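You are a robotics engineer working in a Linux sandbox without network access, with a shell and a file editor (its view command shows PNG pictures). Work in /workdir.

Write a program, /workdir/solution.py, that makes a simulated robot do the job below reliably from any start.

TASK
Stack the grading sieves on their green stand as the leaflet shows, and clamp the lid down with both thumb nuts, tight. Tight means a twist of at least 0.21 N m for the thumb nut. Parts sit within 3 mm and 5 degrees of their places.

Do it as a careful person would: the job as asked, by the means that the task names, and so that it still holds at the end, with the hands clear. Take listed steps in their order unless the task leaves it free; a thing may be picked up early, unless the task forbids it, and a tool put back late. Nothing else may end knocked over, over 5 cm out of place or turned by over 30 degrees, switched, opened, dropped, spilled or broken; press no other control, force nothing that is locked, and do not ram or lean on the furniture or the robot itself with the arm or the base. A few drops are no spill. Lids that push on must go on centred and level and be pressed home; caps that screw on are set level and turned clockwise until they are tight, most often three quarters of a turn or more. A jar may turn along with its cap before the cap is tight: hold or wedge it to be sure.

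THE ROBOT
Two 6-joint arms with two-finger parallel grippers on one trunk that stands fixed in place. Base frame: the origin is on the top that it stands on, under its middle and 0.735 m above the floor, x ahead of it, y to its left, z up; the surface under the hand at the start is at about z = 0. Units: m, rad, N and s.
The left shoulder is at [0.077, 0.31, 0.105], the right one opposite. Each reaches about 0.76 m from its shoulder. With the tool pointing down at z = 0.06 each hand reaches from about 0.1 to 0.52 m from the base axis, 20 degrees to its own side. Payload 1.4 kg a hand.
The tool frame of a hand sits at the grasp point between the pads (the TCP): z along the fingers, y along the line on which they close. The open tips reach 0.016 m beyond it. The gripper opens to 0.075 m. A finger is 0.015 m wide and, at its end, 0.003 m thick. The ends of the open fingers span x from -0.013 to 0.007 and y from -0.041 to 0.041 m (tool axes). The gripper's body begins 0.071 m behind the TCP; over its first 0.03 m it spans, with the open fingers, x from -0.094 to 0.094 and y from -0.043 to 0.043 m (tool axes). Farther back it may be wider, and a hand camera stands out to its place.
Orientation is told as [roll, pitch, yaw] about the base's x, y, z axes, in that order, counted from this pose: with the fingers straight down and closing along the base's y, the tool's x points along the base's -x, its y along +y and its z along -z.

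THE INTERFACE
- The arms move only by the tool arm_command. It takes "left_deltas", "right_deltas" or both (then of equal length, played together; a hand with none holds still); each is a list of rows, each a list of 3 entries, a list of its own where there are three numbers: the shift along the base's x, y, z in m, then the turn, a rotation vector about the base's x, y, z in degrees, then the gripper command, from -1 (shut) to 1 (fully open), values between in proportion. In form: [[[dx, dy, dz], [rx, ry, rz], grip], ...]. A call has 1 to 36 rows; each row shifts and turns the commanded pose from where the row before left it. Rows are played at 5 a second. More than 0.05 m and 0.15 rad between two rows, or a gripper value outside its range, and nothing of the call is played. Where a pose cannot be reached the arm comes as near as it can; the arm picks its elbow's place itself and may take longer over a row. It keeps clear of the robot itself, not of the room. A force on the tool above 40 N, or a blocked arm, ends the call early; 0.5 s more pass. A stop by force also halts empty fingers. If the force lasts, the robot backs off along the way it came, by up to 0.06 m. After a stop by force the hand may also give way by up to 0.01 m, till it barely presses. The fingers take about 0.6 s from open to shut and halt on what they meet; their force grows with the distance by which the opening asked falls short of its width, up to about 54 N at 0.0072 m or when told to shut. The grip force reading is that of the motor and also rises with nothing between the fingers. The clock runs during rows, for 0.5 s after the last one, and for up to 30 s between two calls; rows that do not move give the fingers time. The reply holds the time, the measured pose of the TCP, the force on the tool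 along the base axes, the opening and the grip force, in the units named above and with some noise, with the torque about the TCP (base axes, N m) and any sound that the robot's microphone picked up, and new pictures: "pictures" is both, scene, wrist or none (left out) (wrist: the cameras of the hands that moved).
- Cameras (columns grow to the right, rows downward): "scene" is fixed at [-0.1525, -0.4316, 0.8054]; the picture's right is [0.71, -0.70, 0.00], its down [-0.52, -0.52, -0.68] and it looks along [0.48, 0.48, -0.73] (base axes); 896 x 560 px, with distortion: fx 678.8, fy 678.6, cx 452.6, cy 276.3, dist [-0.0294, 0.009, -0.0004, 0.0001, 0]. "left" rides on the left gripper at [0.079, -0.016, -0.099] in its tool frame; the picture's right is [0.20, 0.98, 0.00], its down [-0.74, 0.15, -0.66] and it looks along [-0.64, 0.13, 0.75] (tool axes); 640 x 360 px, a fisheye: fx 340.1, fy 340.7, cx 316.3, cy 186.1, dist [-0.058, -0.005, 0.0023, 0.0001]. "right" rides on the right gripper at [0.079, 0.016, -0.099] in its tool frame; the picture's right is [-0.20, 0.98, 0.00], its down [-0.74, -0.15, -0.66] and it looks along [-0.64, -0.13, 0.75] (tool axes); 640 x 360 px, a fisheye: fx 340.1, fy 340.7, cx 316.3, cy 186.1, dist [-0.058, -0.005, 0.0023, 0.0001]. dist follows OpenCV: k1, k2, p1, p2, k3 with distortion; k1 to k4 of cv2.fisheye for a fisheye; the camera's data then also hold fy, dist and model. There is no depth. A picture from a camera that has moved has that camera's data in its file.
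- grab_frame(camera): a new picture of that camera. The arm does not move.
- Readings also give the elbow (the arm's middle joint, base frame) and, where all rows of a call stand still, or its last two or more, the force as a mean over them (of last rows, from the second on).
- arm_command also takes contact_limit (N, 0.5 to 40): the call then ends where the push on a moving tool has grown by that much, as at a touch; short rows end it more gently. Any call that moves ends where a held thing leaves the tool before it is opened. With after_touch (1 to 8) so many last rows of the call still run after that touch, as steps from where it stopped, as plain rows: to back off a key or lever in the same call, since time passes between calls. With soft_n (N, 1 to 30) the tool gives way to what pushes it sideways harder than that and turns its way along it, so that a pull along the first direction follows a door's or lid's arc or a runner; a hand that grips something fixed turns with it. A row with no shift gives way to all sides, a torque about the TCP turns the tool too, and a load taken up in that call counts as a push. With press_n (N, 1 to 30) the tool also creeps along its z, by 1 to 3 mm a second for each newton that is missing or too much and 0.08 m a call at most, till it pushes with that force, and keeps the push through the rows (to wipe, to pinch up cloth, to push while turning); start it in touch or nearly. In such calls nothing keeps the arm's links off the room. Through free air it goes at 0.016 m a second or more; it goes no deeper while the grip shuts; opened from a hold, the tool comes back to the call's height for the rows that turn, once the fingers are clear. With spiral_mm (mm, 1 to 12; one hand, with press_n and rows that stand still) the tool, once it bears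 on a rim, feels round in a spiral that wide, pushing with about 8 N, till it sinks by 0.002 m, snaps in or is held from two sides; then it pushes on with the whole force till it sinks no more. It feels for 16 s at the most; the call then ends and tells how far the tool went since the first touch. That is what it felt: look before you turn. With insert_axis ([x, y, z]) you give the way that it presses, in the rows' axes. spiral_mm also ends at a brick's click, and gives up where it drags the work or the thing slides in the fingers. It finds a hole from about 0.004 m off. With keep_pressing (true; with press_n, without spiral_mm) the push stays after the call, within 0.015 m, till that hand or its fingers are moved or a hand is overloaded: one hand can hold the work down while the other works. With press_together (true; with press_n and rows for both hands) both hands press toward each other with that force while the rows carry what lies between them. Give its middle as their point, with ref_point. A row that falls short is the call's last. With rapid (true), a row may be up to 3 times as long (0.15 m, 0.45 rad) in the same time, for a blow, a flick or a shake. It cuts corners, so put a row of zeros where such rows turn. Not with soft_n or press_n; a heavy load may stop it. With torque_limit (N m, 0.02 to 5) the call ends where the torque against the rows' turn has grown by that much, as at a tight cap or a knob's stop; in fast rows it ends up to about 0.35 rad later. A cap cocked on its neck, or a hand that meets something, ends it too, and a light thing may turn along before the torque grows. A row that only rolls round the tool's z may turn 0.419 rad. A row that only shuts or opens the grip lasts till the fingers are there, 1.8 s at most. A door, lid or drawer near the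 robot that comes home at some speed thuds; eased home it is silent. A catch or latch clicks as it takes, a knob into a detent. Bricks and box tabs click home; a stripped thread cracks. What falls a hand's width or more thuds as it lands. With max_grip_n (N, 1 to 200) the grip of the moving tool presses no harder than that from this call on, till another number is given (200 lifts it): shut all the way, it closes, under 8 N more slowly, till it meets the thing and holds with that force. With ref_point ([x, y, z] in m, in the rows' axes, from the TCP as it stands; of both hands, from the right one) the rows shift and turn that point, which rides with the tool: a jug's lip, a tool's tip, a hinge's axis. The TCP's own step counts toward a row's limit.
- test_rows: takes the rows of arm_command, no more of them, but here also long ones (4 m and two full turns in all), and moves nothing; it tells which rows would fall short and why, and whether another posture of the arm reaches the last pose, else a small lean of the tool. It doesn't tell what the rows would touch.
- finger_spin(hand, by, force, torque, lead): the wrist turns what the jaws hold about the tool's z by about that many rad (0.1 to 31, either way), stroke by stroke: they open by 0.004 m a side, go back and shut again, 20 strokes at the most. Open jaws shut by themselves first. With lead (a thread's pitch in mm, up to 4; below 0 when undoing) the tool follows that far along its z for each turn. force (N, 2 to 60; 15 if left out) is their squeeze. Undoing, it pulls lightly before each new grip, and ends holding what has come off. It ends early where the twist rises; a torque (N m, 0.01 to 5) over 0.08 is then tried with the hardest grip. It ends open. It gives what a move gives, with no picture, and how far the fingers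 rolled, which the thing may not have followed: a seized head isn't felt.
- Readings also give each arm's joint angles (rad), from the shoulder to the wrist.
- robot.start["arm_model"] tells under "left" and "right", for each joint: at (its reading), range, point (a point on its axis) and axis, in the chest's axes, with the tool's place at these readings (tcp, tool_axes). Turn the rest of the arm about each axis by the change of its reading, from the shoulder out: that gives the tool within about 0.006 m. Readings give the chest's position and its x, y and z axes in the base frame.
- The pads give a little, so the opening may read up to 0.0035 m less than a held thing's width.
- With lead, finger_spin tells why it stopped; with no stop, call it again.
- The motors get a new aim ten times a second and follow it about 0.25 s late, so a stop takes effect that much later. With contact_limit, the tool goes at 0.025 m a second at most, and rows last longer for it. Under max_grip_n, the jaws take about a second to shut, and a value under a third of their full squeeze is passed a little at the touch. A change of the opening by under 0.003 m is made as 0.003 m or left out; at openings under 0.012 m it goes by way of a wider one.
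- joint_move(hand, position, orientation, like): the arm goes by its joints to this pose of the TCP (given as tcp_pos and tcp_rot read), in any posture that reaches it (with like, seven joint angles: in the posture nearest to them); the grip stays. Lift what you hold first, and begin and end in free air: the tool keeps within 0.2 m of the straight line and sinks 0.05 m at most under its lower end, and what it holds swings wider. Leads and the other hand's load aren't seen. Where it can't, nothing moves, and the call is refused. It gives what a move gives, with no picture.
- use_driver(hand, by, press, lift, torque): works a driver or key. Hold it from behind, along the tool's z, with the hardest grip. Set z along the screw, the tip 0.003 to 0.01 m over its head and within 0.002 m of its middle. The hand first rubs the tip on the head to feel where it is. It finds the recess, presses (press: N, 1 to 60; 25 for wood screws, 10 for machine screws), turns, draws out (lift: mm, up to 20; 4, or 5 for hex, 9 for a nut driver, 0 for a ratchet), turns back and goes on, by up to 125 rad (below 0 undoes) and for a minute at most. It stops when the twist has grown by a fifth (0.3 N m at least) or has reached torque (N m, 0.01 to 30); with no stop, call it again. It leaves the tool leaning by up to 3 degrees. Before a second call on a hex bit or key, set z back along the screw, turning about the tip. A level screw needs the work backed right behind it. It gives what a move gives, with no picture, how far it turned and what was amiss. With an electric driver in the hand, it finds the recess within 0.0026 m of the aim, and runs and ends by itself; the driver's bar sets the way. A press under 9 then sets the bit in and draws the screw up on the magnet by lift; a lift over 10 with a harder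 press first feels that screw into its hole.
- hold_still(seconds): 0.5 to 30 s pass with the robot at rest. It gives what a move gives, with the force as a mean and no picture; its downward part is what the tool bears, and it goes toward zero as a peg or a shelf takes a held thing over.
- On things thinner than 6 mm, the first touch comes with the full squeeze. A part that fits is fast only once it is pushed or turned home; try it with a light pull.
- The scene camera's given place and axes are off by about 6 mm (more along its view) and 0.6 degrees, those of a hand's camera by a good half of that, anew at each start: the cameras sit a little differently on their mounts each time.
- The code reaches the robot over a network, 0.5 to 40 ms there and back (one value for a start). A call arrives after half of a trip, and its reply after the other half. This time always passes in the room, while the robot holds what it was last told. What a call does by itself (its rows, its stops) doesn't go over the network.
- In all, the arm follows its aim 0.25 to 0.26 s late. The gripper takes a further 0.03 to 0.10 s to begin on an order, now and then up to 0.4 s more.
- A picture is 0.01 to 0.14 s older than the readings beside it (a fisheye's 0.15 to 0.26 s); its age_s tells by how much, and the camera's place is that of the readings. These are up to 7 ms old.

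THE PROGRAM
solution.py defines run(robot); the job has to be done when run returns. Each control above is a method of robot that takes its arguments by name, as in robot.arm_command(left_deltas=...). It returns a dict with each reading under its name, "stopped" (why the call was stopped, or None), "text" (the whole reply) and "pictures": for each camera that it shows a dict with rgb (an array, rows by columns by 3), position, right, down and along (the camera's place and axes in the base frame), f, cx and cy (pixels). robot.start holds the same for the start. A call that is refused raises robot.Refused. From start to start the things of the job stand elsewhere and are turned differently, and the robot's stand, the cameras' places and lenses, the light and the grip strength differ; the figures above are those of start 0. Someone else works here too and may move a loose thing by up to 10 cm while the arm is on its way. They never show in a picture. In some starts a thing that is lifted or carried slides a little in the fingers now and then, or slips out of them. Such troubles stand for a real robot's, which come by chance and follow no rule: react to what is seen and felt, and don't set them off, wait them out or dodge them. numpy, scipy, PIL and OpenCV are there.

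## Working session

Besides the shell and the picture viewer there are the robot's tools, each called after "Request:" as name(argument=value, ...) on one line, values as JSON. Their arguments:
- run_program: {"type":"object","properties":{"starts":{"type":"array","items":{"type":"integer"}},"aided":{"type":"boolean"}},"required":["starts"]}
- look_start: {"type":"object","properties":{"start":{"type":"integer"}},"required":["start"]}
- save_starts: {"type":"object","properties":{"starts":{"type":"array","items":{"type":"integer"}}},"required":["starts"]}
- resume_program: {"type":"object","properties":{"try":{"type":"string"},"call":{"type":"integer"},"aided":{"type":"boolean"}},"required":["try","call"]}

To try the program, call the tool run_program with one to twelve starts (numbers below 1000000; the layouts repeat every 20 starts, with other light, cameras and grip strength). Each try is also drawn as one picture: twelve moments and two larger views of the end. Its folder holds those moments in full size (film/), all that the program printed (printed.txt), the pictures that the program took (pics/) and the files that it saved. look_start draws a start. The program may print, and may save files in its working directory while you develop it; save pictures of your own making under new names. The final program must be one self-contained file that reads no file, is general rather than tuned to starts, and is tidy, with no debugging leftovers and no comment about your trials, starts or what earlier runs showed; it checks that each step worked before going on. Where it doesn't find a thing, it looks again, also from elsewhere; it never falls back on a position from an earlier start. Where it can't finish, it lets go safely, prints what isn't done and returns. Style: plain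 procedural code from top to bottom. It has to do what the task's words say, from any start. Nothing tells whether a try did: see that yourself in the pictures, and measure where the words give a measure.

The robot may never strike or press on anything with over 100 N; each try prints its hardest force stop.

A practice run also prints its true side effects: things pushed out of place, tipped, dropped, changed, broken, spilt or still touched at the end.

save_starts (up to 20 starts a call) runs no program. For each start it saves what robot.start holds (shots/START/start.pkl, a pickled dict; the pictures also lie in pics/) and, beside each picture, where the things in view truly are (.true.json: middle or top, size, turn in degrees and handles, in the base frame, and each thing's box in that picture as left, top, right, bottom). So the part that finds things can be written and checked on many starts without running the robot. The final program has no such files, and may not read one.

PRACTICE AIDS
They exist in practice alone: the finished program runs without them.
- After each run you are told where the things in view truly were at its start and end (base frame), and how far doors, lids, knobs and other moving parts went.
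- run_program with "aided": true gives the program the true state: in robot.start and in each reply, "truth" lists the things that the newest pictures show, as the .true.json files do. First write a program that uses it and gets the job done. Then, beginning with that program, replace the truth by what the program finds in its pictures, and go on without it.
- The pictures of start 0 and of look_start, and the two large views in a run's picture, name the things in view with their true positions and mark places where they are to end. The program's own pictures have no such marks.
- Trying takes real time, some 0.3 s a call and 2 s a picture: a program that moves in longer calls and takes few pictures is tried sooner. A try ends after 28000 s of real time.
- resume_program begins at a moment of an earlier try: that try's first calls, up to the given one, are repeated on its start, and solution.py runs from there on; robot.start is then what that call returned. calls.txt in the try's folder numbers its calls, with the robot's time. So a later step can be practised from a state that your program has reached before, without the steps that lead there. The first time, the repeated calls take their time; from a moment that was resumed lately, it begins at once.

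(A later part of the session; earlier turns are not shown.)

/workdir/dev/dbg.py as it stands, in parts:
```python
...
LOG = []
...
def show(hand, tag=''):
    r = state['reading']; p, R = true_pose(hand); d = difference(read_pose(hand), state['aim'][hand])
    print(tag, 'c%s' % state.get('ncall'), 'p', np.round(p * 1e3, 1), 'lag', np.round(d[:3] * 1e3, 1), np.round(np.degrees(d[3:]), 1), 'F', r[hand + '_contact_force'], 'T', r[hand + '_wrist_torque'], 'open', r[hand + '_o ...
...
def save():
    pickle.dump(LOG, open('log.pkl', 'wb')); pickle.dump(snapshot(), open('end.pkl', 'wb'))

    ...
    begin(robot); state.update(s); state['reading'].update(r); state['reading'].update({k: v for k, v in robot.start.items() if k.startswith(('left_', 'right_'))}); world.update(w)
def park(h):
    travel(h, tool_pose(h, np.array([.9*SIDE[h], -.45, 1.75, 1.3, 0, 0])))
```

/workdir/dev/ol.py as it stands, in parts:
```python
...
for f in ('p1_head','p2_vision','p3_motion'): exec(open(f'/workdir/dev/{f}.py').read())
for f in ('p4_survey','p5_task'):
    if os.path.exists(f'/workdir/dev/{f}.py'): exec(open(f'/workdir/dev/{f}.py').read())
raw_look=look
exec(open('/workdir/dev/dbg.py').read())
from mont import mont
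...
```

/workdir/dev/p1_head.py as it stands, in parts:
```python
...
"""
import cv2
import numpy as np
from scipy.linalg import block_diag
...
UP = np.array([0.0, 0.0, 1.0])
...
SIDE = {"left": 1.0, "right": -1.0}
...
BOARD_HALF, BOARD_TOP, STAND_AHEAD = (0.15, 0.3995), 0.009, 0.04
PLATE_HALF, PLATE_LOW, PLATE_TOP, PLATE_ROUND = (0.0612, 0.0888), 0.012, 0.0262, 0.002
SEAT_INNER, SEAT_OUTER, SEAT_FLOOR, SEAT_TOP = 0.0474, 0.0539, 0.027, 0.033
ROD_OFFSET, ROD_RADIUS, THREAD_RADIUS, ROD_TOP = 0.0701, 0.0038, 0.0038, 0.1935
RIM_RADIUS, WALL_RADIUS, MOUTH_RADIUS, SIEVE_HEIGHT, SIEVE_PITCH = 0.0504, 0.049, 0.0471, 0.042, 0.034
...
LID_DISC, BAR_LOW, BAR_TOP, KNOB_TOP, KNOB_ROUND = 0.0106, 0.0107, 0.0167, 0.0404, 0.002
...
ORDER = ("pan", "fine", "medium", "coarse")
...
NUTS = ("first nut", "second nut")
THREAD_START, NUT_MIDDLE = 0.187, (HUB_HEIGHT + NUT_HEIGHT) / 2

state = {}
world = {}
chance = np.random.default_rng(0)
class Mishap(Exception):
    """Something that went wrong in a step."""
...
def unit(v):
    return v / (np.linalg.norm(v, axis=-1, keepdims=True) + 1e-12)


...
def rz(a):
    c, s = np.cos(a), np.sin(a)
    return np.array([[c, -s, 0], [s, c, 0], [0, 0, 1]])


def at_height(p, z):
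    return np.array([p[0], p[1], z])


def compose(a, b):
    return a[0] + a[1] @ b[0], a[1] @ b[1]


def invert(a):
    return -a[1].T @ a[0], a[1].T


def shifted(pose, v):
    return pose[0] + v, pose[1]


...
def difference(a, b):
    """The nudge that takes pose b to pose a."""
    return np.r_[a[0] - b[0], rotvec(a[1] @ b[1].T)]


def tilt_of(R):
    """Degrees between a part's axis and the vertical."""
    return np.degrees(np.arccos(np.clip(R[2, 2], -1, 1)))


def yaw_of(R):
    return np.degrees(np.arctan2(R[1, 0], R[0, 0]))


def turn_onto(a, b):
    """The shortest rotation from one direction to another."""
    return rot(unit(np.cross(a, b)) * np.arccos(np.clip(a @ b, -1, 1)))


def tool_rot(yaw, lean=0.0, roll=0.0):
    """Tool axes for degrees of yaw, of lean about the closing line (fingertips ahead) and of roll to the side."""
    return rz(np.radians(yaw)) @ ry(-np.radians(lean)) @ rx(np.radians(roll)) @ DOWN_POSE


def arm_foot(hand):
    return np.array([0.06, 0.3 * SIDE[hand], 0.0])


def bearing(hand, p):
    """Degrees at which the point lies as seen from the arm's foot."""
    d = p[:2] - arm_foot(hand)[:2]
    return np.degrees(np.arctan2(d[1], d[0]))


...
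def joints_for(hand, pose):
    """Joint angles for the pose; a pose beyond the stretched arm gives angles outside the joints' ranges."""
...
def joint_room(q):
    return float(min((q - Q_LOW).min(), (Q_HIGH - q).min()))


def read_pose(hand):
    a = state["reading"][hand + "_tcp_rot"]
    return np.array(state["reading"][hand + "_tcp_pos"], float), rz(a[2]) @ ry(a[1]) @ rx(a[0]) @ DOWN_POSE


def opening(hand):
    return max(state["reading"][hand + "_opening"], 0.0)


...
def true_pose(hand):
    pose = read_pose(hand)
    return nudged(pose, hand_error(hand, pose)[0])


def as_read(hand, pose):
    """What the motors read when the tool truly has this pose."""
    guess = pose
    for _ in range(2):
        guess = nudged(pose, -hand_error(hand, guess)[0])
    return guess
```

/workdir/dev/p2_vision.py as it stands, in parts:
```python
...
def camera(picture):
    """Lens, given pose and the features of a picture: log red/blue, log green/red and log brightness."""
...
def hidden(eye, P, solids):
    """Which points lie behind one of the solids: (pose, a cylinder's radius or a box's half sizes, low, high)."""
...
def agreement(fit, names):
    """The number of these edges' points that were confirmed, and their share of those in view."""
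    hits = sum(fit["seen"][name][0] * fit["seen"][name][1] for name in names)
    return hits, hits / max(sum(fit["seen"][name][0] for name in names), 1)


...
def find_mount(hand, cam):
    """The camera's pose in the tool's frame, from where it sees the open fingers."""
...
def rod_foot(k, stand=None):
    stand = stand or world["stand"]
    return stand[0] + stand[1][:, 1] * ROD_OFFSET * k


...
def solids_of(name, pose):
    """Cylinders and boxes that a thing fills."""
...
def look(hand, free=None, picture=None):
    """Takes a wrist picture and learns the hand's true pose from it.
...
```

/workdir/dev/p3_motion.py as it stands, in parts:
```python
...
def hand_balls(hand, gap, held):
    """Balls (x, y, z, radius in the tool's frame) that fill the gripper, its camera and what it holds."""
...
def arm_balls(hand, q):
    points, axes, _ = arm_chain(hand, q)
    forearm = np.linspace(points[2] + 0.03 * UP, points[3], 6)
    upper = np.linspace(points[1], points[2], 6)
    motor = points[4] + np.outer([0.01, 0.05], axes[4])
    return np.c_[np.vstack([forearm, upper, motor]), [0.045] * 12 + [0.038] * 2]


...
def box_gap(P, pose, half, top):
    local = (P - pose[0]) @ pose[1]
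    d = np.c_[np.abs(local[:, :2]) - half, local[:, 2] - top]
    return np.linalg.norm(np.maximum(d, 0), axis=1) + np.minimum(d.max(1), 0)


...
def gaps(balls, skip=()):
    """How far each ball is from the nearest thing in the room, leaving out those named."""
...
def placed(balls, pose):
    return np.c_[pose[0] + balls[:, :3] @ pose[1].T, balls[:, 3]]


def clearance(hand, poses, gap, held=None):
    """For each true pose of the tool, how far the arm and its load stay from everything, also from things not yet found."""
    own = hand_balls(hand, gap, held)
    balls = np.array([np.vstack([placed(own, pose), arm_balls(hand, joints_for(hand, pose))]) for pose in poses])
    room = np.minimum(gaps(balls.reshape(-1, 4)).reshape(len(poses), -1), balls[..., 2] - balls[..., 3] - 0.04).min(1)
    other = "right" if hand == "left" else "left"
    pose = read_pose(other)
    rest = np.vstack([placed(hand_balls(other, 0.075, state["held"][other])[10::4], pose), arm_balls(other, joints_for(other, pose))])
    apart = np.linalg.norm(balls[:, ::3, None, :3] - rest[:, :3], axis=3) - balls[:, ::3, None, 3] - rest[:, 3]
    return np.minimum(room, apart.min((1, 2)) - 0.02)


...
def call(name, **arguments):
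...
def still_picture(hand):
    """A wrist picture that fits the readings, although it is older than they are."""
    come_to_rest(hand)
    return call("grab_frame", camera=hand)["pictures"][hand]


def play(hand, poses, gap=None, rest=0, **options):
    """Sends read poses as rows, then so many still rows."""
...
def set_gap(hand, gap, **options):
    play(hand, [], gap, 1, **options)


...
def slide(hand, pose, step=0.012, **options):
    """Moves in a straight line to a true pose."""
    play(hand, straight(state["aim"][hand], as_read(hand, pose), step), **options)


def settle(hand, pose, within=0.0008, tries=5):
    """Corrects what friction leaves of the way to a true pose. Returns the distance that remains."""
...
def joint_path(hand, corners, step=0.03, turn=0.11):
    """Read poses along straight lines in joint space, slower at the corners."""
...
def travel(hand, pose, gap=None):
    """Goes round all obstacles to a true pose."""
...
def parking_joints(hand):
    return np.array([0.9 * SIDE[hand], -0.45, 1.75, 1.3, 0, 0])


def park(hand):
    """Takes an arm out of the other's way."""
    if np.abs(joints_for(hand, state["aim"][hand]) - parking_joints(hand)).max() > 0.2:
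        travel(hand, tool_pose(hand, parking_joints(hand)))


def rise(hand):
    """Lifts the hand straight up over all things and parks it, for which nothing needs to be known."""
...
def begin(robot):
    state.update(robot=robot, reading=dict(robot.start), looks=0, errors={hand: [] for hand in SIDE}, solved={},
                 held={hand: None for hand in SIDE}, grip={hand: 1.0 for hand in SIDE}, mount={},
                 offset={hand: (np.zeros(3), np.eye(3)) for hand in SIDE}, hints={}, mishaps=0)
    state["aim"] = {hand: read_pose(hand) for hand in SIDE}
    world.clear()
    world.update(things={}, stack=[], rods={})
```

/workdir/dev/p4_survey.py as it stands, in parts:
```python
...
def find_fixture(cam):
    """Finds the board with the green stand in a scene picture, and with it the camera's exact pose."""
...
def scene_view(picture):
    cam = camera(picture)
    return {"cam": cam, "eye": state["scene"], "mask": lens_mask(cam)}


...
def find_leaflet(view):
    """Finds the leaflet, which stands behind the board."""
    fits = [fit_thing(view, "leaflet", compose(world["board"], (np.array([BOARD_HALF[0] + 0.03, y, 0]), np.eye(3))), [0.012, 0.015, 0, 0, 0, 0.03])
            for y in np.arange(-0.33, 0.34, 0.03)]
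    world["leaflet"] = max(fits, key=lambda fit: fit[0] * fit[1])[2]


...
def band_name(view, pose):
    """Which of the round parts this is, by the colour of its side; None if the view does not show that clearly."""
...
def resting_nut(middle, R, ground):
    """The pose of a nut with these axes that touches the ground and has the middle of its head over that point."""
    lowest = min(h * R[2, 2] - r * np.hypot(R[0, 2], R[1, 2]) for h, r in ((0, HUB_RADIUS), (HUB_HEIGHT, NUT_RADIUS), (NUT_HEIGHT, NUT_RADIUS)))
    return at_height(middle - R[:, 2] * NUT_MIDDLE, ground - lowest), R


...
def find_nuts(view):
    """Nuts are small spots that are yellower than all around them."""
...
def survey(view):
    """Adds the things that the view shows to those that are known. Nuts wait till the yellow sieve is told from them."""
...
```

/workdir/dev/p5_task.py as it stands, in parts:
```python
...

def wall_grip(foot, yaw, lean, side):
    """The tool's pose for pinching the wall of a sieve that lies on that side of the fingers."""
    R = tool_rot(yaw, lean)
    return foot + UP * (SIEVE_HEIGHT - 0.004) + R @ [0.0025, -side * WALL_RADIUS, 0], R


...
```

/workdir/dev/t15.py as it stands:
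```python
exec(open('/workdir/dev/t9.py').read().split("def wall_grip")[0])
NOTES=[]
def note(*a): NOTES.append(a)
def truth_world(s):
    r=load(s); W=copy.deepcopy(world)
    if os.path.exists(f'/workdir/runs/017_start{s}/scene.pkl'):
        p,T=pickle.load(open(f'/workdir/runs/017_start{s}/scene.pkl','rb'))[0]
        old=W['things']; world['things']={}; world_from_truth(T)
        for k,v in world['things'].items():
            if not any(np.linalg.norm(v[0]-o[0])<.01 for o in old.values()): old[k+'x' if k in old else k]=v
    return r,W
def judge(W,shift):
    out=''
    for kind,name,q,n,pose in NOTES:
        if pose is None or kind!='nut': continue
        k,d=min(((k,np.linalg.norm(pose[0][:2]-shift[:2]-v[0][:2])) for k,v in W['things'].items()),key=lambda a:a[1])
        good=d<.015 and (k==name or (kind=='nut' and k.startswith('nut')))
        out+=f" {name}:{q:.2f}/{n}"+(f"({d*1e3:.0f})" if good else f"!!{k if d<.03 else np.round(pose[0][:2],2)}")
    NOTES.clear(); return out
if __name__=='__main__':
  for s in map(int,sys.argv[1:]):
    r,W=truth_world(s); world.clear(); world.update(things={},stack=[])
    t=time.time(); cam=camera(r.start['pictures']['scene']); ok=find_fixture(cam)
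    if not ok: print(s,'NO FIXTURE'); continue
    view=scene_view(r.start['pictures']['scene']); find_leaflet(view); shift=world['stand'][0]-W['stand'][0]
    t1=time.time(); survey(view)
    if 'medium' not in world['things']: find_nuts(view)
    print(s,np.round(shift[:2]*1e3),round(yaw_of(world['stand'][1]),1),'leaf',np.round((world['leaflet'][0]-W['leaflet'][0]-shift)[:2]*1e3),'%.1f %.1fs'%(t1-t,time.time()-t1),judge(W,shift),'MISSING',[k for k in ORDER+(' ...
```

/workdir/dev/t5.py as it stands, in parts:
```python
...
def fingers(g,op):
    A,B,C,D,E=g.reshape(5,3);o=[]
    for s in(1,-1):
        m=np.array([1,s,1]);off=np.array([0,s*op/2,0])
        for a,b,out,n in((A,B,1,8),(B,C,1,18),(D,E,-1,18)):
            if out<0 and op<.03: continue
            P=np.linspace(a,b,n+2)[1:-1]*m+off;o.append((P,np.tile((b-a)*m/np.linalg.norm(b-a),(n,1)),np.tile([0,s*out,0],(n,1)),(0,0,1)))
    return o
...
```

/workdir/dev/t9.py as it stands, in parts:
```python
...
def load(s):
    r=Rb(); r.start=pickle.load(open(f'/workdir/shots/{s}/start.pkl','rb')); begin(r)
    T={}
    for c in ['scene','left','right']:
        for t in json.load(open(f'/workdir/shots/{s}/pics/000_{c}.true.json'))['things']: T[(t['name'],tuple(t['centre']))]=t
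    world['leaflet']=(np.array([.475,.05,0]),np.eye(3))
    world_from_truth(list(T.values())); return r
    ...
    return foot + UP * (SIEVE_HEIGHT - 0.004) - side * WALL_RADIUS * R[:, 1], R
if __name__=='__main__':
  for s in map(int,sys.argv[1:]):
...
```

```bash
cd /workdir/dev; cp p5_task.py p5_old.py; cat > p5_plan.py <<'EOF'


# ---------------------------------------------------------------- choosing grips and views
# A plan is a dict: its rating, the hand, the grip (the tool's pose in the thing's frame) and the tool's axes at the goal.

FEASIBLE = 0.35
OPEN = {"lid": 0.05, **{name: 0.036 for name in ORDER}, **{name: 0.046 for name in NUTS}}
WIDTH = {"lid": (0.021, 0.028), **{name: (0.0015, 0.007) for name in ORDER}, **{name: (0.0245, 0.032) for name in NUTS}}


def rating(hand, poses, gap, skip=()):
    """How well these true poses suit: about 1 with ample room in the joints and around the arm."""
    room = min(joint_room(joints_for(hand, compose(pose, state["offset"][hand]))) for pose in poses)
    if room < 0.06:
        return room
    own = hand_balls(hand, gap, None)
    balls = np.array([np.vstack([placed(own, pose), arm_balls(hand, joints_for(hand, pose))]) for pose in poses])
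    wanted = np.minimum(0.003 + 0.17 * np.linalg.norm(balls[0, :, :3] - poses[0][0], axis=1), 0.03)
    leeway = (gaps(balls.reshape(-1, 4), skip).reshape(len(poses), -1) / wanted).min()
    variety = 0.04 * min(state["mishaps"], 3) * chance.normal()
    return min(room / 0.2, leeway, 1) * (1 + variety) + 0.1 * min(room, 0.6) + 0.05 * min(leeway, 2)


def best(plans):
    return max(plans, key=lambda plan: plan["rating"], default={"rating": -1})


def grip_on(name, yaw, lean, side=1):
    """The tool's pose in a thing's frame: round a sieve's wall (the sieve on that side), the lid's knob or a nut's head."""
    R = tool_rot(yaw, lean)
    if name in ORDER:
        return UP * (SIEVE_HEIGHT - 0.004) + R @ [0.0025, -side * WALL_RADIUS, 0], R
    if name == "lid":
        return UP * (KNOB_TOP - 0.005) + R @ [0.002, 0, 0], R
    return UP * (NUT_MIDDLE + 0.001) - R @ [0.002, 0, 0.009], R


def pick_rating(hand, name, pose, grip):
    tool = compose(pose, grip)
    return rating(hand, [tool, shifted(tool, UP * 0.055)], OPEN[name], [name])


def way_in(pose):
    """From a place on the stand back to where the way in between the rods begins."""
    return [pose] + [shifted(pose, world["stand"][1] @ [-x, 0, 0.034]) for x in (0, 0.035, 0.07, 0.105)]


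def next_seat():
    """The pose of the next part of the stack; the lid's is turned so that its holes meet the rods."""
    stand, count = world["stand"], len(world["stack"])
    if count == len(ORDER):
        return at_height(stand[0], SEAT_FLOOR + count * SIEVE_PITCH), stand[1] @ rz(np.pi / 2)
    below = world["things"][world["stack"][-1]] if count else stand
    return at_height((stand[0] + below[0]) / 2, SEAT_FLOOR + count * SIEVE_PITCH), np.eye(3)


def plan_sieve(name, pose):
    plans, yaws = [], range(-180, 180, 10)
    for hand, side, (lean, liking) in product(SIDE, (1, -1), ((30, 0.0), (38, -0.15), (20, -0.05))):
        grips = [grip_on(name, yaw, lean, side) for yaw in yaws]
        picks = [pick_rating(hand, name, pose, grip) for grip in grips]
        if max(picks) > FEASIBLE:
            puts = [rating(hand, way_in(compose(next_seat(), grip)), 0.02, [name]) for grip in grips]
            plans.append({"rating": min(max(picks), max(puts)) + liking, "hand": hand, "grip": grips[np.argmax(picks)], "axes": grips[np.argmax(puts)][1]})
    return best(plans)


def plan_lid(name, pose):
    plans, seat = [], next_seat()
    for hand, yaw, (lean, liking) in product(SIDE, range(-180, 1, 10), ((30, 0.0), (38, -0.1), (23, -0.05))):
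        goal = compose(seat, grip_on(name, yaw, lean))
        put = rating(hand, way_in(goal)[:4], 0.045, [name])
        for grip in (grip_on(name, yaw, lean), grip_on(name, yaw + 180, lean)) if put > FEASIBLE else ():
            score = min(put, pick_rating(hand, name, pose, grip)) + liking - abs(yaw + 90) / 600
            plans.append({"rating": score, "hand": hand, "grip": grip, "axes": goal[1]})
    return best(plans)


def on_rod(k, z):
    return at_height(rod_foot(k), z), np.eye(3)


def stroke_range(hand, k, lean=33):
    """The yaws between which a hand can turn the nut on rod k, from the first to the last of a clockwise stroke."""
    yaws = bearing(hand, rod_foot(k)) + np.arange(-50, 51, 5)
    skip = [k] + [name for name in NUTS if world["rods"].get(-k) != name]
    fine = [rating(hand, [compose(on_rod(k, THREAD_START), grip_on(NUTS[0], yaw, lean))], OPEN[NUTS[0]], skip) > 0.55 for yaw in yaws]
    runs = [[yaw for yaw, _ in run] for good, run in groupby(zip(yaws, fine), key=lambda pair: pair[1]) if good]
    run = max(runs, key=len, default=[0])
    return run[-1], run[0]


def plan_nut(name, pose):
    plans, k = [], next(k for k in (-1, 1) if k not in world["rods"])
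    for hand, (lean, liking) in product(SIDE, ((33, 0.0), (26, -0.1), (40, -0.15))):
        first, last = stroke_range(hand, k, lean)
        for yaw in range(-180, 180, 10) if first - last >= 40 else ():
            grip = grip_on(name, yaw, lean)
            plans.append({"rating": pick_rating(hand, name, pose, grip) + liking, "hand": hand, "grip": grip,
                          "axes": tool_rot(first - 5, lean), "rod": k, "last": last})
    return best(plans)


def plan_for(name, pose):
    return (plan_sieve if name in ORDER else plan_lid if name == "lid" else plan_nut)(name, pose)


def lying(name, p, R):
    """The pose of a thing with these axes that touches the board at this place."""
    if name in NUTS:
        return resting_nut(p, R, BOARD_TOP)
    return at_height(p, BOARD_TOP + RIM_RADIUS * np.hypot(R[0, 2], R[1, 2])), R


def free_spots(name):
    """Places on the board with room for this thing, those in the middle of the arms' reach first."""
    room = 0.09 if name == "lid" else 0.06 if name in ORDER else 0.04
    spots = [world["board"][0] + world["board"][1] @ [x, y, 0] for x, y in product(np.arange(-0.09, 0.091, 0.03), np.arange(-0.34, 0.341, 0.04))]
    others = [(pose[0], 0.02 if other in NUTS else 0.085 if other == "lid" else RIM_RADIUS) for other, pose in world["things"].items() if other != name]
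    spots = [p for p in spots if box_gap(p[None], world["stand"], PLATE_HALF, 1)[0] > room
             and all(np.linalg.norm((p - q)[:2]) > room + size for q, size in others)]
    return sorted(spots, key=lambda p: np.linalg.norm(p - [0.28, 0.25 * (name in NUTS), 0]))


def plan_put_down(hand, name, grip, spots):
    """How a hand with this grip can lay the thing down as upright as may be: a plan with the thing's pose."""
    plans, axis = [], grip[1].T @ UP
    for spot, yaw, lean in product(spots, range(-120, 121, 30), (None, 35, 15, -5, -25)):
        R = tool_rot(bearing(hand, spot) + yaw, lean or 0)
        R = turn_onto(R @ axis, UP) @ R if lean is None else R
        pose = lying(name, spot, R @ grip[1].T)
        if name in NUTS or lean is None:
            score = pick_rating(hand, name, pose, grip)
            plans.append({"rating": min(score, 0.9) - tilt_of(pose[1]) / 400 if score > FEASIBLE else -1, "pose": pose})
    return best(plans)


def plan_relay(name, pose):
    """A way to take a thing that no hand can bring to its place at once, and lay it where or how it is easier to take."""
    picks, spots = [], free_spots(name)[:8]
    for hand, lean, side in product(SIDE, range(-30, 181, 15) if name in NUTS else (-10, 10, 30), (1, -1) if name in ORDER else (1,)):
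        grips = [grip_on(name, yaw, lean, side) for yaw in range(-180, 180, 15)]
        picks.append(best({"rating": pick_rating(hand, name, pose, grip), "hand": hand, "grip": grip} for grip in grips))
    plans = []
    for pick in picks:
        put = plan_put_down(pick["hand"], name, pick["grip"], spots) if pick["rating"] > FEASIBLE else {"rating": -1}
        if put["rating"] > 0:
            plans.append({**pick, "rating": put["rating"] + 0.1 * pick["rating"], "pose": put["pose"]})
    return best(plans)


def plan_view(point, distance):
    """A hand and a pose from which its camera has a free view of the point."""
    plans = []
    solids = [solid for name, pose in world["things"].items() if name in world["stack"] for solid in solids_of(name, pose)]
    for hand, yaw, lean in product(SIDE, range(-90, 91, 15), (-10, 5, 20, 35)):
        place, axes = state["mount"][hand]
        R = tool_rot(bearing(hand, point) + yaw, lean)
        eye = point - R @ unit(axes[:, 2] - 0.25 * axes[:, 1]) * distance
        pose = eye - R @ place, R
        room = joint_room(joints_for(hand, compose(pose, state["offset"][hand])))
        if room > 0.08 and not hidden(eye, point + np.array([[0, 0.02, 0], [0, -0.02, 0], [0.02, 0, 0], [-0.02, 0, 0]]), solids).any():
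            leeway = gaps(np.vstack([placed(hand_balls(hand, 0.075, None), pose), arm_balls(hand, joints_for(hand, pose))])).min()
            score = min(room / 0.2, leeway / 0.035, 1) - abs(yaw) / 500 - abs(lean - 20) / 200 + 0.03 * min(state["mishaps"], 4) * chance.normal()
            plans.append({"rating": score - np.linalg.norm(point - arm_foot(hand)) / 2, "hand": hand, "pose": pose})
    return best(plans)
EOF
cat > p6_task.py <<'EOF'


# ---------------------------------------------------------------- looking for things

def other_hand(hand):
    return "right" if hand == "left" else "left"


def scene_picture():
    return call("grab_frame", camera="scene")["pictures"]["scene"]


def look_at(point, distance):
    """Brings a wrist camera to a view of the point. Returns the hand and the view, or None if there is no such view."""
    plan = plan_view(point, distance)
    if plan["rating"] < 0:
        return None
    park(other_hand(plan["hand"]))
    travel(plan["hand"], plan["pose"], 0.075)
    return {**look(plan["hand"]), "hand": plan["hand"]}


def learn_the_place(start):
    """Finds the stand, the leaflet and what else the first picture shows, and parks the arms."""
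    for hand in SIDE:
        state["mount"][hand] = find_mount(hand, camera(start["pictures"][hand]))[0]
        rise(hand)
    picture = start["pictures"]["scene"]
    for swing in (0.0, 0.6, -0.6, None):
        if find_fixture(camera(picture)):
            break
        if swing is None:
            raise Mishap("the stand is not to be seen")
        for hand in SIDE:
            play(hand, joint_path(hand, [joints_for(hand, state["aim"][hand]), parking_joints(hand) + [swing * SIDE[hand], 0, 0, 0, 0, 0]]))
        picture = scene_picture()
    find_leaflet(scene_view(picture))
    survey(scene_view(picture))


def find(name):
    """Looks for a thing, from one place after another, until its pose is known."""
    if name in world["things"]:
        return
    survey(scene_view(scene_picture()))
    board = world["board"]
    hint = state["hints"].get(name, board[0])
    points = [board[0] + board[1] @ [x, y, 0] for x, y in product((-0.08, 0.13), (-0.4, -0.2, 0.0, 0.2, 0.4))]
    points += [board[0] + board[1] @ [x, y, 0] for x, y in ((0, -0.6), (0, 0.55), (-0.2, -0.1), (0.3, 0.35), (0.3, -0.45))]
    for point in [hint] * (name in state["hints"]) + sorted(points, key=lambda p: np.linalg.norm(p - hint)):
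        if name in world["things"]:
            return
        view = look_at(at_height(point, 0.02), 0.3)
        if view:
            survey(view)
    if name not in world["things"]:
        raise Mishap(f"the {name} is nowhere to be seen")


def forget(name, where):
    state["hints"][name] = at_height(where, 0)
    world["things"].pop(name, None)


def locate(hand, name, shift):
    """Takes a new look at a lying thing that is about that far from where it was believed to be."""
    old = world["things"][name]
    level = old[0][2] < 0.012 and tilt_of(old[1]) < 5 and abs(box_gap(old[0][None], world["board"], BOARD_HALF, 1)[0]) > 0.02
    height, tilt = (0.0007, 0.02) if level else (0.003, 0.1)
    view = look(hand, {name: [shift, shift, height, tilt, tilt, 12 * shift * (name == "lid")]})
    pose = view["poses"][name]
    mistaken = name in ORDER and band_name(view, pose) not in (name, None)
    if mistaken or not view["located"] or agreement(view, [name])[1] < 0.6:
        forget(name, old[0])
        survey(view)
        raise Mishap(f"the {name} is not where it was")
    world["things"][name] = pose
    return pose


def study_nut(name):
    """Finds out from close by how a nut lies."""
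    middle = compose(world["things"][name], (UP * NUT_MIDDLE, np.eye(3)))[0]
    view = look_at(middle, 0.19)
    if view:
        forget(name, middle)
        find_nuts(view)
        if name not in world["things"]:
            raise Mishap(f"the {name} is not where it was")


# ---------------------------------------------------------------- taking, carrying and placing

def gripping(hand, name):
    return WIDTH[name][0] <= opening(hand) <= WIDTH[name][1]


def held_pose(hand):
    return compose(true_pose(hand), state["held"][hand][1])


def check_hold(hand):
    """Makes sure that the hand still holds its load, and sees how that sits in the fingers."""
    name = state["held"][hand][0]
    for shift, turn in ((0.002, 0.04), (0.007, 0.2)) if gripping(hand, name) else ():
        view = look(hand, {name: [shift] * 3 + [turn, turn, turn * (name == "lid")]})
        if agreement(view, [name])[1] > 0.6:
            state["held"][hand] = name, compose(invert(view["tool"]), view["poses"][name])
            return
    raise Mishap(f"the {name} has slipped")


def pick(name, plan):
    hand, grip = plan["hand"], plan["grip"]
    park(other_hand(hand))
    travel(hand, shifted(compose(world["things"][name], grip), UP * 0.06), OPEN[name])
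    above = shifted(compose(locate(hand, name, 0.006), grip), UP * 0.025)
    slide(hand, above)
    settle(hand, above, 0.0015)
    tool = compose(locate(hand, name, 0.002), grip)
    slide(hand, tool, 0.008)
    if settle(hand, tool) > 0.003:
        forget(name, tool[0])
        raise Mishap(f"the hand met something on its way to the {name}")
    set_gap(hand, 0, max_grip_n=200)
    if not gripping(hand, name):
        forget(name, tool[0])
        raise Mishap(f"the fingers missed the {name}")
    state["held"][hand] = name, compose(invert(true_pose(hand)), world["things"].pop(name))
    slide(hand, shifted(tool, UP * 0.06))
    check_hold(hand)


def tool_for(hand, target, axes, height=0.0):
    """The tool's pose, with about these axes, that holds the load so high above the target."""
    name, held = state["held"][hand]
    R = turn_onto(axes @ held[1][:, 2], target[1][:, 2]) @ axes
    if name == "lid":
        R = rz(np.radians((yaw_of(target[1]) - yaw_of(R @ held[1]) + 90) % 180 - 90)) @ R
    return target[0] + UP * height - R @ held[0], R


def hover(hand, target, axes, height):
    """Brings the load exactly over the target."""
    slide(hand, tool_for(hand, target, axes, height), 0.008)
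    for _ in range(2):
        settle(hand, tool_for(hand, target, axes, height), 0.0005)
        check_hold(hand)
    settle(hand, tool_for(hand, target, axes, height), 0.0004)


def sink(hand, goal, push=0.006):
    """Goes straight down to a true pose; where it is held up, it stops once the aim lies that much lower than the hand."""
    goal, top = as_read(hand, goal)[0], read_pose(hand)[0][2]
    sag = state["aim"][hand][0][2] - top
    for z in np.arange(top - 0.003, goal[2] - push - 0.003, -0.003):
        p, R = state["aim"][hand]
        play(hand, [(at_height(p + 0.5 * (goal - read_pose(hand)[0]), z + sag), R)], rest=2)
        if read_pose(hand)[0][2] - z > push:
            break
    return sag


def feel_round(hand, floor):
    """Moves the load in a spiral, pressing lightly, until its foot has dropped to that height."""
    p, R = state["aim"][hand]
    for angles in np.linspace(0.6, 8 * np.pi, 40).reshape(8, 5):
        if held_pose(hand)[0][2] < floor:
            return
        play(hand, [(p + 0.0002 * a * np.array([np.cos(a), np.sin(a), 0]), R) for a in angles])


def seated(pose, target):
    miss = pose[0] - target[0]
    return np.hypot(miss[0], miss[1]) < 0.0035 and abs(miss[2]) < 0.002 and tilt_of(pose[1]) < 4


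def insert(hand, target, axes, entry):
    """Lowers the load into its place; it first meets what is there when it is `entry` above the target."""
    for _ in range(4):
        hover(hand, target, axes, entry + 0.004)
        sag = sink(hand, tool_for(hand, target, axes))
        if held_pose(hand)[0][2] > target[0][2] + 0.55 * entry:
            feel_round(hand, target[0][2] + entry - 0.003)
            sink(hand, tool_for(hand, target, axes))
        check_hold(hand)
        if seated(held_pose(hand), target):
            return sag
        slide(hand, shifted(true_pose(hand), UP * 0.012))
    raise Mishap(f"the {state['held'][hand][0]} does not go into its place")


def let_go(hand, gap, sag=0.0):
    """Takes the push off and opens the fingers."""
    name, pose = state["held"][hand][0], held_pose(hand)
    p, R = state["aim"][hand]
    play(hand, [(at_height(p, read_pose(hand)[0][2] + sag), R)], rest=1)
    set_gap(hand, gap)
    state["held"][hand], world["things"][name] = None, pose


def withdraw(hand, height=0.04):
    """Lifts the hand out of where it is, if the arm can."""
    goal = shifted(true_pose(hand), UP * height)
    if goal[0][2] < 0.3 and joint_room(joints_for(hand, as_read(hand, goal))) > -0.1:
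        slide(hand, goal)


def put_down(hand, pose=None):
    """Lays the load on a free spot of the board."""
    name, held = state["held"][hand]
    pose = pose or plan_put_down(hand, name, invert(held), free_spots(name)[:20]).get("pose")
    if not pose:
        raise Mishap(f"there is no room to put the {name} down")
    axes = pose[1] @ held[1].T
    travel(hand, tool_for(hand, pose, axes, 0.06))
    check_hold(hand)
    slide(hand, tool_for(hand, pose, axes, 0.008))
    settle(hand, tool_for(hand, pose, axes, 0.008), 0.0015)
    let_go(hand, OPEN[name], sink(hand, tool_for(hand, pose, axes), 0.004))
    withdraw(hand, 0.06)


def fetch(name):
    """Takes a thing with a grip in which it can be brought to its place. Returns the plan."""
    for _ in range(5):
        find(name)
        if name in NUTS:
            study_nut(name)
        plan = plan_for(name, world["things"][name])
        note("plan", name, plan)
        if plan["rating"] > FEASIBLE:
            pick(name, plan)
            return plan
        plan = plan_relay(name, world["things"][name])
        note("relay", name, plan)
        if plan["rating"] < 0:
            forget(name, world["things"][name][0])
            break
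        pick(name, plan)
        put_down(plan["hand"], plan["pose"])
    raise Mishap(f"no hand can take the {name} as it lies")


def stack(name):
    """Sets a round part or the lid on the stack."""
    plan, seat = fetch(name), next_seat()
    hand, axes = plan["hand"], plan["axes"]
    way = way_in(tool_for(hand, seat, axes))
    travel(hand, way[3 if name == "lid" else 4])
    check_hold(hand)
    slide(hand, tool_for(hand, seat, axes, 0.034))
    check_hold(hand)
    entry = ROD_TOP - BAR_LOW - seat[0][2] if name == "lid" else SIEVE_HEIGHT - SIEVE_PITCH
    let_go(hand, 0.045 if name == "lid" else 0.02, insert(hand, seat, axes, entry))
    withdraw(hand, 0.035)
    pose = locate(hand, name, 0.002)
    if not seated(pose, seat):
        raise Mishap(f"the {name} sits askew")
    world["things"][name] = at_height(pose[0], seat[0][2]), seat[1]
    world["stack"].append(name)


# ---------------------------------------------------------------- the nuts

def start_nut(name):
    """Sets a nut on a free rod and gives it its first turn."""
    plan = fetch(name)
    hand, axes, k = plan["hand"], plan["axes"], plan["rod"]
    target = on_rod(k, THREAD_START)
    travel(hand, tool_for(hand, target, axes, 0.03))
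    check_hold(hand)
    sag = insert(hand, target, axes, ROD_TOP - THREAD_START)
    lead = difference(state["aim"][hand], as_read(hand, tool_for(hand, target, axes)))[2]
    turns = np.radians(np.linspace(0, plan["last"] - yaw_of(-axes), 14)[1:])
    play(hand, [shifted(as_read(hand, tool_for(hand, target, rz(turn) @ axes)), UP * lead) for turn in turns])
    let_go(hand, OPEN[name], sag)
    world["things"][name] = target
    nut_height(hand, name)
    world["rods"][k] = name


def nut_height(hand, name):
    """Looks how far down its rod a nut is."""
    old = world["things"][name]
    view = look(hand, {name: [0.001, 0.001, 0.002, 0, 0, 0]})
    pose = view["poses"][name]
    if agreement(view, [name])[1] < 0.55 or np.linalg.norm((pose[0] - old[0])[:2]) > 0.003 or pose[0][2] > THREAD_START + 0.002:
        forget(name, old[0])
        world["rods"] = {k: other for k, other in world["rods"].items() if other != name}
        raise Mishap(f"the {name} is not on its rod")
    world["things"][name] = at_height(old[0], pose[0][2]), old[1]
    return pose[0][2]


def round_nut(name, yaw, height=0.0):
    return shifted(compose(world["things"][name], grip_on(name, yaw, 33)), UP * height)


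def swing(hand, name, a, b, height=0.0, **options):
    """Turns the tool about a nut's axis from one yaw to another."""
    yaws = np.linspace(a, b, int(abs(a - b) / 7.5) + 2)[1:]
    play(hand, [as_read(hand, round_nut(name, yaw, height)) for yaw in yaws], **options)


def reach_nut(k):
    """Brings the open fingers round the nut on rod k. Returns the hand and the first and last yaw of a stroke."""
    name = world["rods"][k]
    ranges = {hand: stroke_range(hand, k) for hand in SIDE}
    hand = max(SIDE, key=lambda hand: ranges[hand][0] - ranges[hand][1] + 30 * (hand == "left"))
    first, last = ranges[hand]
    if first - last < 25:
        raise Mishap(f"no hand can turn the {name}")
    park(other_hand(hand))
    if np.linalg.norm(true_pose(hand)[0] - round_nut(name, last)[0]) > 0.015:
        travel(hand, round_nut(name, last, 0.035), OPEN[name])
        nut_height(hand, name)
    slide(hand, round_nut(name, last), 0.008, gap=OPEN[name])
    yaws = np.linspace(last, first, 4)
    for before, yaw in zip(np.r_[last, yaws], yaws):
        swing(hand, name, before, yaw)
        settle(hand, round_nut(name, yaw))
        nut_height(hand, name)
    return hand, first, last


def twist(hand):
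    return state["reading"][hand + "_wrist_torque"][2]


def run_down(k, gap):
    """Spins the nut on rod k down until it is that far above the lid's bar or begins to resist."""
    name, bar = world["rods"][k], world["things"]["lid"][0][2] + BAR_TOP
    hand, first, last = reach_nut(k)
    heights, twists = [world["things"][name][0][2]], []
    while heights[-1] > bar + gap:
        if len(heights) > 4 and heights[-1] > heights[-5] - 0.0006:
            if heights[-1] < bar + 0.0015:
                break
            raise Mishap(f"the {name} does not run down")
        for _ in range(3):
            settle(hand, round_nut(name, first), 0.001, 2)
            set_gap(hand, 0, max_grip_n=15)
            swing(hand, name, first, last, -0.005 if heights[-1] > THREAD_START - 0.0015 else -0.001)
            twists.append(twist(hand))
            set_gap(hand, OPEN[name])
            if twists[-1] > np.median(twists) + 0.12 and heights[-1] < bar + 0.002:
                return withdraw(hand, 0.03)
            swing(hand, name, last, first)
        heights.append(nut_height(hand, name))
        note("run", name, round(heights[-1] * 1e3, 2), twists[-3:])
    withdraw(hand, 0.03)


def tighten(k):
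    """Turns the nut on rod k until it takes the full twist. Returns the degrees that the hand turned for that."""
    name = world["rods"][k]
    hand, first, last = reach_nut(k)
    yaws = np.arange(first, last - 0.1, -5.0)
    idle = []
    for before, yaw in zip(yaws, yaws[1:]):
        swing(hand, name, before, yaw, rest=2)
        idle.append(twist(hand))
    note("idle", idle)
    turned = 0
    for _ in range(12):
        swing(hand, name, last, first)
        settle(hand, round_nut(name, first), 0.001, 3)
        set_gap(hand, 0, max_grip_n=200)
        twists = [0]
        for before, yaw in zip(yaws, yaws[1:]):
            swing(hand, name, before, yaw, rest=2)
            twists.append(twist(hand) - np.median(idle))
            turned += before - yaw
            if min(twists[-2:]) > TWIST:
                break
        note("tighten", name, np.round(twists, 2))
        set_gap(hand, OPEN[name])
        if min(twists[-2:]) > TWIST:
            withdraw(hand, 0.03)
            return turned
        swing(hand, name, yaws[-1], last)
    raise Mishap(f"the {name} does not get tight")


def clamp():
    """Puts both nuts on, runs them down and tightens them in turn, so that the lid stays level."""
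    for name in NUTS:
        if name not in world["rods"].values():
            start_nut(name)
            k = next(k for k, other in world["rods"].items() if other == name)
            run_down(k, 0.001)
    for round_ in range(4):
        if max([tighten(k) for k in (1, -1)]) <= 35 and round_:
            return


# ---------------------------------------------------------------- the job

def recover():
    """Frees the hands after a mishap."""
    for hand in SIDE:
        if state["held"][hand] and not gripping(hand, state["held"][hand][0]):
            forget(state["held"][hand][0], held_pose(hand)[0])
            state["held"][hand] = None
        if not state["held"][hand] and opening(hand) < 0.04:
            set_gap(hand, opening(hand) + 0.018)
        if clearance(hand, [true_pose(hand)], opening(hand), state["held"][hand])[0] < 0.012:
            withdraw(hand)
        if state["held"][hand]:
            put_down(hand)


def keep_trying(step, *arguments):
    state["mishaps"] = 0
    while True:
        try:
            if state["mishaps"]:
                recover()
            return step(*arguments)
        except Mishap as mishap:
            state["mishaps"] += 1
            if state["mishaps"] > 8:
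                raise
            print(f"Trying again: {mishap}.")


def run(robot):
    begin(robot)
    try:
        learn_the_place(robot.start)
        for name in ORDER + ("lid",):
            keep_trying(find, name)
        for name in ORDER + ("lid",):
            keep_trying(stack, name)
        keep_trying(clamp)
        for hand in SIDE:
            keep_trying(park, hand)
        print("The grader is stacked and both nuts are tight.")
    except Mishap as mishap:
        print(f"Not done: {mishap}.")
EOF
python3 - <<'EOF'
s=open('p1_head.py').read()
s=s.replace("import cv2\n","from itertools import groupby, product\n\nimport cv2\n")
s=s.replace("THREAD_START, NUT_MIDDLE","TWIST = 0.34  # N m, beyond the joints' friction\nTHREAD_START, NUT_MIDDLE")
open('p1_head.py','w').write(s)
s=open('ol.py').read()
s=s.replace("('p4_survey','p5_task')","('p4_survey','p5_plan','p6_task')").replace("exec(open('/workdir/dev/dbg.py').read())","exec(open('/workdir/dev/dbg.py').read().split('#RUNTIME')[0])")
open('ol.py','w').write(s)
s=open('dbg.py').read()
s=s[:s.index("def park(h):")]
s+='''def note(*a):
    def f(v):
        if isinstance(v, dict): return '{' + ', '.join(f'{k}: {f(x)}' for k, x in v.items()) + '}'
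        if isinstance(v, tuple) and len(v) == 2 and np.shape(v[1]) == (3, 3): return f"{np.round(v[0] * 1e3, 1)}" + f(v[1])
        if np.shape(v) == (3, 3): return f"<yaw {yaw_of(v * np.sign(v[2, 2])):.0f} tilt {tilt_of(v):.0f}>"
        return f'{v:.2f}' if isinstance(v, float) else str(v)
    print('  ', *map(f, a))
#RUNTIME
import builtins
TRACE = open('trace.txt', 'w')
def print(*a, **k):
    builtins.print(*a, file=TRACE, flush=True)
    if a and str(a[0]).startswith(('Trying', 'Not done', 'The grader', 'Traceback', '!')): builtins.print(f"c{state.get('ncall')}", *a)
def traced(fn, after=False):
    def g(*a, **k):
        if not after: print('>>', fn.__name__, f"c{state.get('ncall')} t{state.get('t')}", *[x for x in a if isinstance(x, (str, int))])
        r = fn(*a, **k)
        if after: show(a[0], '     ' + fn.__name__)
        return r
    return g
for _n in ('find', 'pick', 'insert', 'put_down', 'stack', 'start_nut', 'run_down', 'tighten', 'recover', 'study_nut', 'look_at'): globals()[_n] = traced(globals()[_n])
for _n in ('sink', 'feel_round', 'hover', 'let_go'): globals()[_n] = traced(globals()[_n], True)
_run = run
def run(robot):
    t = time.time()
    try: _run(robot)
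    except Exception: print(traceback.format_exc())
    print('! calls', state.get('ncall'), 'looks', len(LOG), 'real %.0f s' % (time.time() - t))
    save()
'''
open('dbg.py','w').write(s)
EOF
cat > b.sh <<'EOF'
#!/bin/bash
cd /workdir/dev; ./mk.sh p1_head.py p2_vision.py p3_motion.py p4_survey.py p5_plan.py p6_task.py dbg.py "$@"
EOF
chmod +x b.sh; rm p5_task.py; ./b.sh
cat > t17.py <<'EOF'
exec(open('/workdir/dev/t9.py').read().split("def wall_grip")[0])
def setup(s):
    r=load(s); state['mount']={h:find_mount(h,camera(r.start['pictures'][h]))[0] for h in SIDE}
    for i in (0,1):
        if f'nut{i}' in world['things']: world['things'][NUTS[i]]=world['things'].pop(f'nut{i}')
    if abs(world['leaflet'][0][1]-.05)<1e-9: world['leaflet']=(world['board'][0]+[.175,-.08,0],np.eye(3))
if __name__=='__main__':
  for s in map(int,sys.argv[1:]):
    setup(s); out=f'{s:2d}'; t=time.time()
    for name in ORDER+('lid',):
        if name in world['things']:
            p=plan_for(name,world['things'][name]); out+=f" {name[:3]} {p.get('hand','-')[0]}{p['rating']:.2f}"
        world['things'][name]=next_seat(); world['stack'].append(name)
    for name in NUTS:
        if name in world['things']:
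            p=plan_for(name,world['things'][name]); out+=f" nut {p.get('hand','-')[0]}{p['rating']:.2f}"
            v=plan_view(world['things'][name][0]+.012*UP,.19); out+=f" view {v['rating']:.2f}"
    print(out,[(h[0],k,int(np.subtract(*stroke_range(h,k)))) for h in SIDE for k in (1,-1)],'%.1fs'%(time.time()-t))
EOF
python3 t17.py $(seq 0 19)
```

```text
 0 pan r1.03 fin l1.11 med r1.11 coa l1.15 lid l1.04 nut l0.95 view 0.78 nut l0.95 view 0.70 [('l', 1, 100), ('l', -1, 100), ('r', 1, 0), ('r', -1, 80)] 1.5s
 1 pan l1.03 fin l1.10 med l1.10 coa l1.14 lid l1.08 nut l0.94 view 0.82 nut l0.14 view 0.80 [('l', 1, 100), ('l', -1, 100), ('r', 1, 0), ('r', -1, 80)] 1.6s
 2 pan r1.03 fin l1.12 med r1.13 coa l1.15 lid r1.03 nut r0.95 view 0.88 nut l0.95 view 0.78 [('l', 1, 100), ('l', -1, 100), ('r', 1, 40), ('r', -1, 100)] 1.7s
 3 pan l0.99 fin l1.09 med l1.11 coa l1.13 lid l1.09 nut l0.95 view 0.87 nut l0.95 view 0.79 [('l', 1, 100), ('l', -1, 100), ('r', 1, 0), ('r', -1, 0)] 1.6s
 4 pan l0.99 fin l1.09 med l1.11 coa l1.13 lid l1.09 nut l0.95 view 0.79 nut l0.61 view 0.57 [('l', 1, 100), ('l', -1, 100), ('r', 1, 0), ('r', -1, 0)] 1.5s
 5 pan l1.03 fin l1.10 med l1.10 coa l1.14 lid l1.08 nut l0.95 view 0.86 nut l0.31 view 0.13 [('l', 1, 100), ('l', -1, 100), ('r', 1, 0), ('r', -1, 80)] 1.6s
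 6 pan r1.03 fin l1.11 med r1.11 coa l1.15 lid l1.04 nut l0.95 view 0.80 nut l0.95 view 0.72 [('l', 1, 100), ('l', -1, 100), ('r', 1, 0), ('r', -1, 80)] 1.4s
 7 pan r1.03 fin l1.11 med r1.11 coa l1.15 lid l1.04 nut l0.80 view 0.78 nut l0.01 view 0.71 [('l', 1, 100), ('l', -1, 100), ('r', 1, 0), ('r', -1, 80)] 1.5s
 8 pan l1.03 fin l1.10 med r1.09 coa l1.14 lid l1.08 nut l0.95 view 0.81 nut l0.60 view 0.68 [('l', 1, 100), ('l', -1, 100), ('r', 1, 0), ('r', -1, 80)] 1.4s
 9 pan r1.03 fin l1.12 med r1.13 coa l1.15 lid r1.03 nut l0.95 view 0.82 nut l0.05 view 0.77 [('l', 1, 100), ('l', -1, 100), ('r', 1, 40), ('r', -1, 100)] 1.7s
10 pan r1.03 fin l1.11 med l1.13 coa l1.15 lid l1.04 nut l0.95 view 0.83 nut l0.70 view 0.62 [('l', 1, 100), ('l', -1, 100), ('r', 1, 0), ('r', -1, 80)] 1.6s
11 pan l1.03 fin l1.10 med l1.12 coa l1.14 lid l1.08 nut l0.95 view 0.77 nut l0.95 view 0.50 [('l', 1, 100), ('l', -1, 100), ('r', 1, 0), ('r', -1, 80)] 1.6s
12 pan l0.99 fin l1.09 med l1.11 coa l1.13 lid l1.09 nut l0.95 view 0.84 nut l0.68 view 0.77 [('l', 1, 100), ('l', -1, 100), ('r', 1, 0), ('r', -1, 0)] 1.4s
13 pan r0.97 fin l1.09 med l1.11 coa l1.14 lid l1.10 nut l0.95 view 0.75 nut l0.28 view 0.74 [('l', 1, 100), ('l', -1, 100), ('r', 1, 0), ('r', -1, 0)] 1.5s
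14 pan r1.03 fin l1.11 med r1.11 coa l1.15 lid l1.04 nut l0.95 view 0.85 nut l0.95 view 0.78 [('l', 1, 100), ('l', -1, 100), ('r', 1, 0), ('r', -1, 80)] 1.5s
15 pan l1.03 fin l1.10 med l1.12 coa l1.14 lid l1.08 nut l0.95 view 0.88 nut l0.95 view 0.66 [('l', 1, 100), ('l', -1, 100), ('r', 1, 0), ('r', -1, 80)] 1.6s
16 pan l1.03 fin l1.10 med l1.12 coa l1.14 lid l1.09 nut l0.95 view 0.86 nut l0.95 view 0.64 [('l', 1, 100), ('l', -1, 100), ('r', 1, 0), ('r', -1, 40)] 1.4s
17 pan r1.03 fin l1.12 med r1.13 coa l1.15 lid r1.03 nut l0.68 view 0.80 nut l0.95 view 0.60 [('l', 1, 100), ('l', -1, 100), ('r', 1, 40), ('r', -1, 100)] 1.6s
18 pan r1.03 fin l1.12 med r1.13 coa l1.15 lid r1.03 nut l0.95 view 0.82 nut l0.68 view 0.80 [('l', 1, 100), ('l', -1, 100), ('r', 1, 40), ('r', -1, 100)] 1.6s
19 pan r1.03 fin l1.11 med r1.11 coa l1.15 lid l1.04 nut l0.95 view 0.79 nut l0.95 view 0.60 [('l', 1, 100), ('l', -1, 100), ('r', 1, 0), ('r', -1, 80)] 1.5s
```

Request:
run_program(starts=[0])

```text
start 0: the program ran to its end; ended at 18 s after 13 calls; force stops 0; side effects: none; picture: runs/018_start0/film.png
truly, at the start (base frame, m): catch pan middle [0.281, -0.074, 0.03], turned -90.0 degrees; fine sieve middle [0.303, 0.426, 0.03], turned 32.0 degrees; medium sieve middle [0.337, -0.286, 0.03], turned 20.0 degrees; coarse sieve middle [0.281, 0.266, 0.03], turned -90.0 degrees; clamp lid middle [0.441, -0.109, 0.03], turned -78.0 degrees; thumb nut middle [0.488, 0.386, 0.018], turned 18.0 degrees; thumb nut middle [0.389, 0.248, 0.018], turned -149.0 degrees; sieve work board middle [0.351, 0.096, 0.005], turned -90.0 degrees; sieve stand middle [0.391, 0.096, 0.101], turned -90.0 degrees; sieve leaflet middle [0.626, 0.029, 0.133], turned -89.0 degrees
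truly, at the end (base frame, m): catch pan middle [0.281, -0.074, 0.03], turned -90.0 degrees; fine sieve middle [0.303, 0.426, 0.03], turned 32.0 degrees; medium sieve middle [0.337, -0.286, 0.03], turned 20.0 degrees; coarse sieve middle [0.281, 0.266, 0.03], turned -90.0 degrees; clamp lid middle [0.441, -0.109, 0.03], turned -78.0 degrees; thumb nut middle [0.488, 0.386, 0.018], turned 18.0 degrees; thumb nut middle [0.389, 0.248, 0.018], turned -149.0 degrees
c4 Trying again: the left arm has no free way to [0.189 0.162 0.159].
c4 Trying again: the left arm has no free way to [0.21  0.181 0.159].
c4 Trying again: the left arm has no free way to [0.21  0.181 0.159].
c4 Trying again: the left arm has no free way to [0.146 0.153 0.126].
c4 Trying again: the right arm has no free way to [ 0.207 -0.004  0.162].
c4 Trying again: the left arm has no free way to [0.193 0.209 0.126].
c4 Trying again: the left arm has no free way to [0.174 0.138 0.159].
c4 Trying again: the left arm has no free way to [0.21  0.181 0.159].
c4 Not done: the left arm has no free way to [0.174 0.138 0.159].
c4 ! calls 4 looks 0 real 24 s
```

```bash
cd /workdir/dev; python3 - <<'EOF'
s=open('p3_motion.py').read()
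s=s.replace('''    room = np.minimum(gaps(balls.reshape(-1, 4)).reshape(len(poses), -1), balls[..., 2] - balls[..., 3] - 0.04).min(1)
''','''    room = gaps(balls.reshape(-1, 4)).reshape(len(poses), -1).min(1)
    room = np.minimum(room, (balls[:, :len(own), 2] - own[:, 3]).min(1) - 0.04)
''')
open('p3_motion.py','w').write(s)
EOF
./b.sh
```

```text
(no output)
```

Request:
run_program(starts=[0], aided=true)

```text
start 0: the program ran to its end; ended at 1454 s after 1070 calls; force stops 0; side effects: none; picture: runs/019_start0/film.png
truly, at the start (base frame, m): catch pan middle [0.281, -0.074, 0.03], turned -90.0 degrees; fine sieve middle [0.303, 0.426, 0.03], turned 32.0 degrees; medium sieve middle [0.337, -0.286, 0.03], turned 20.0 degrees; coarse sieve middle [0.281, 0.266, 0.03], turned -90.0 degrees; clamp lid middle [0.441, -0.109, 0.03], turned -78.0 degrees; thumb nut middle [0.488, 0.386, 0.018], turned 18.0 degrees; thumb nut middle [0.389, 0.248, 0.018], turned -149.0 degrees; sieve work board middle [0.351, 0.096, 0.005], turned -90.0 degrees; sieve stand middle [0.391, 0.096, 0.101], turned -90.0 degrees; sieve leaflet middle [0.626, 0.029, 0.133], turned -89.0 degrees
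truly, at the end (base frame, m): catch pan middle [0.391, 0.095, 0.048], turned -63.0 degrees; fine sieve middle [0.391, 0.095, 0.082], turned -69.0 degrees; medium sieve middle [0.391, 0.095, 0.116], turned 31.0 degrees; coarse sieve middle [0.39, 0.095, 0.15], turned -151.0 degrees; clamp lid middle [0.39, 0.095, 0.183], turned -90.0 degrees; thumb nut middle [0.391, 0.166, 0.189], turned -101.0 degrees; thumb nut middle [0.39, 0.026, 0.189], turned -102.0 degrees
c950 The grader is stacked and both nuts are tight.
c950 ! calls 950 looks 118 real 2102 s
```

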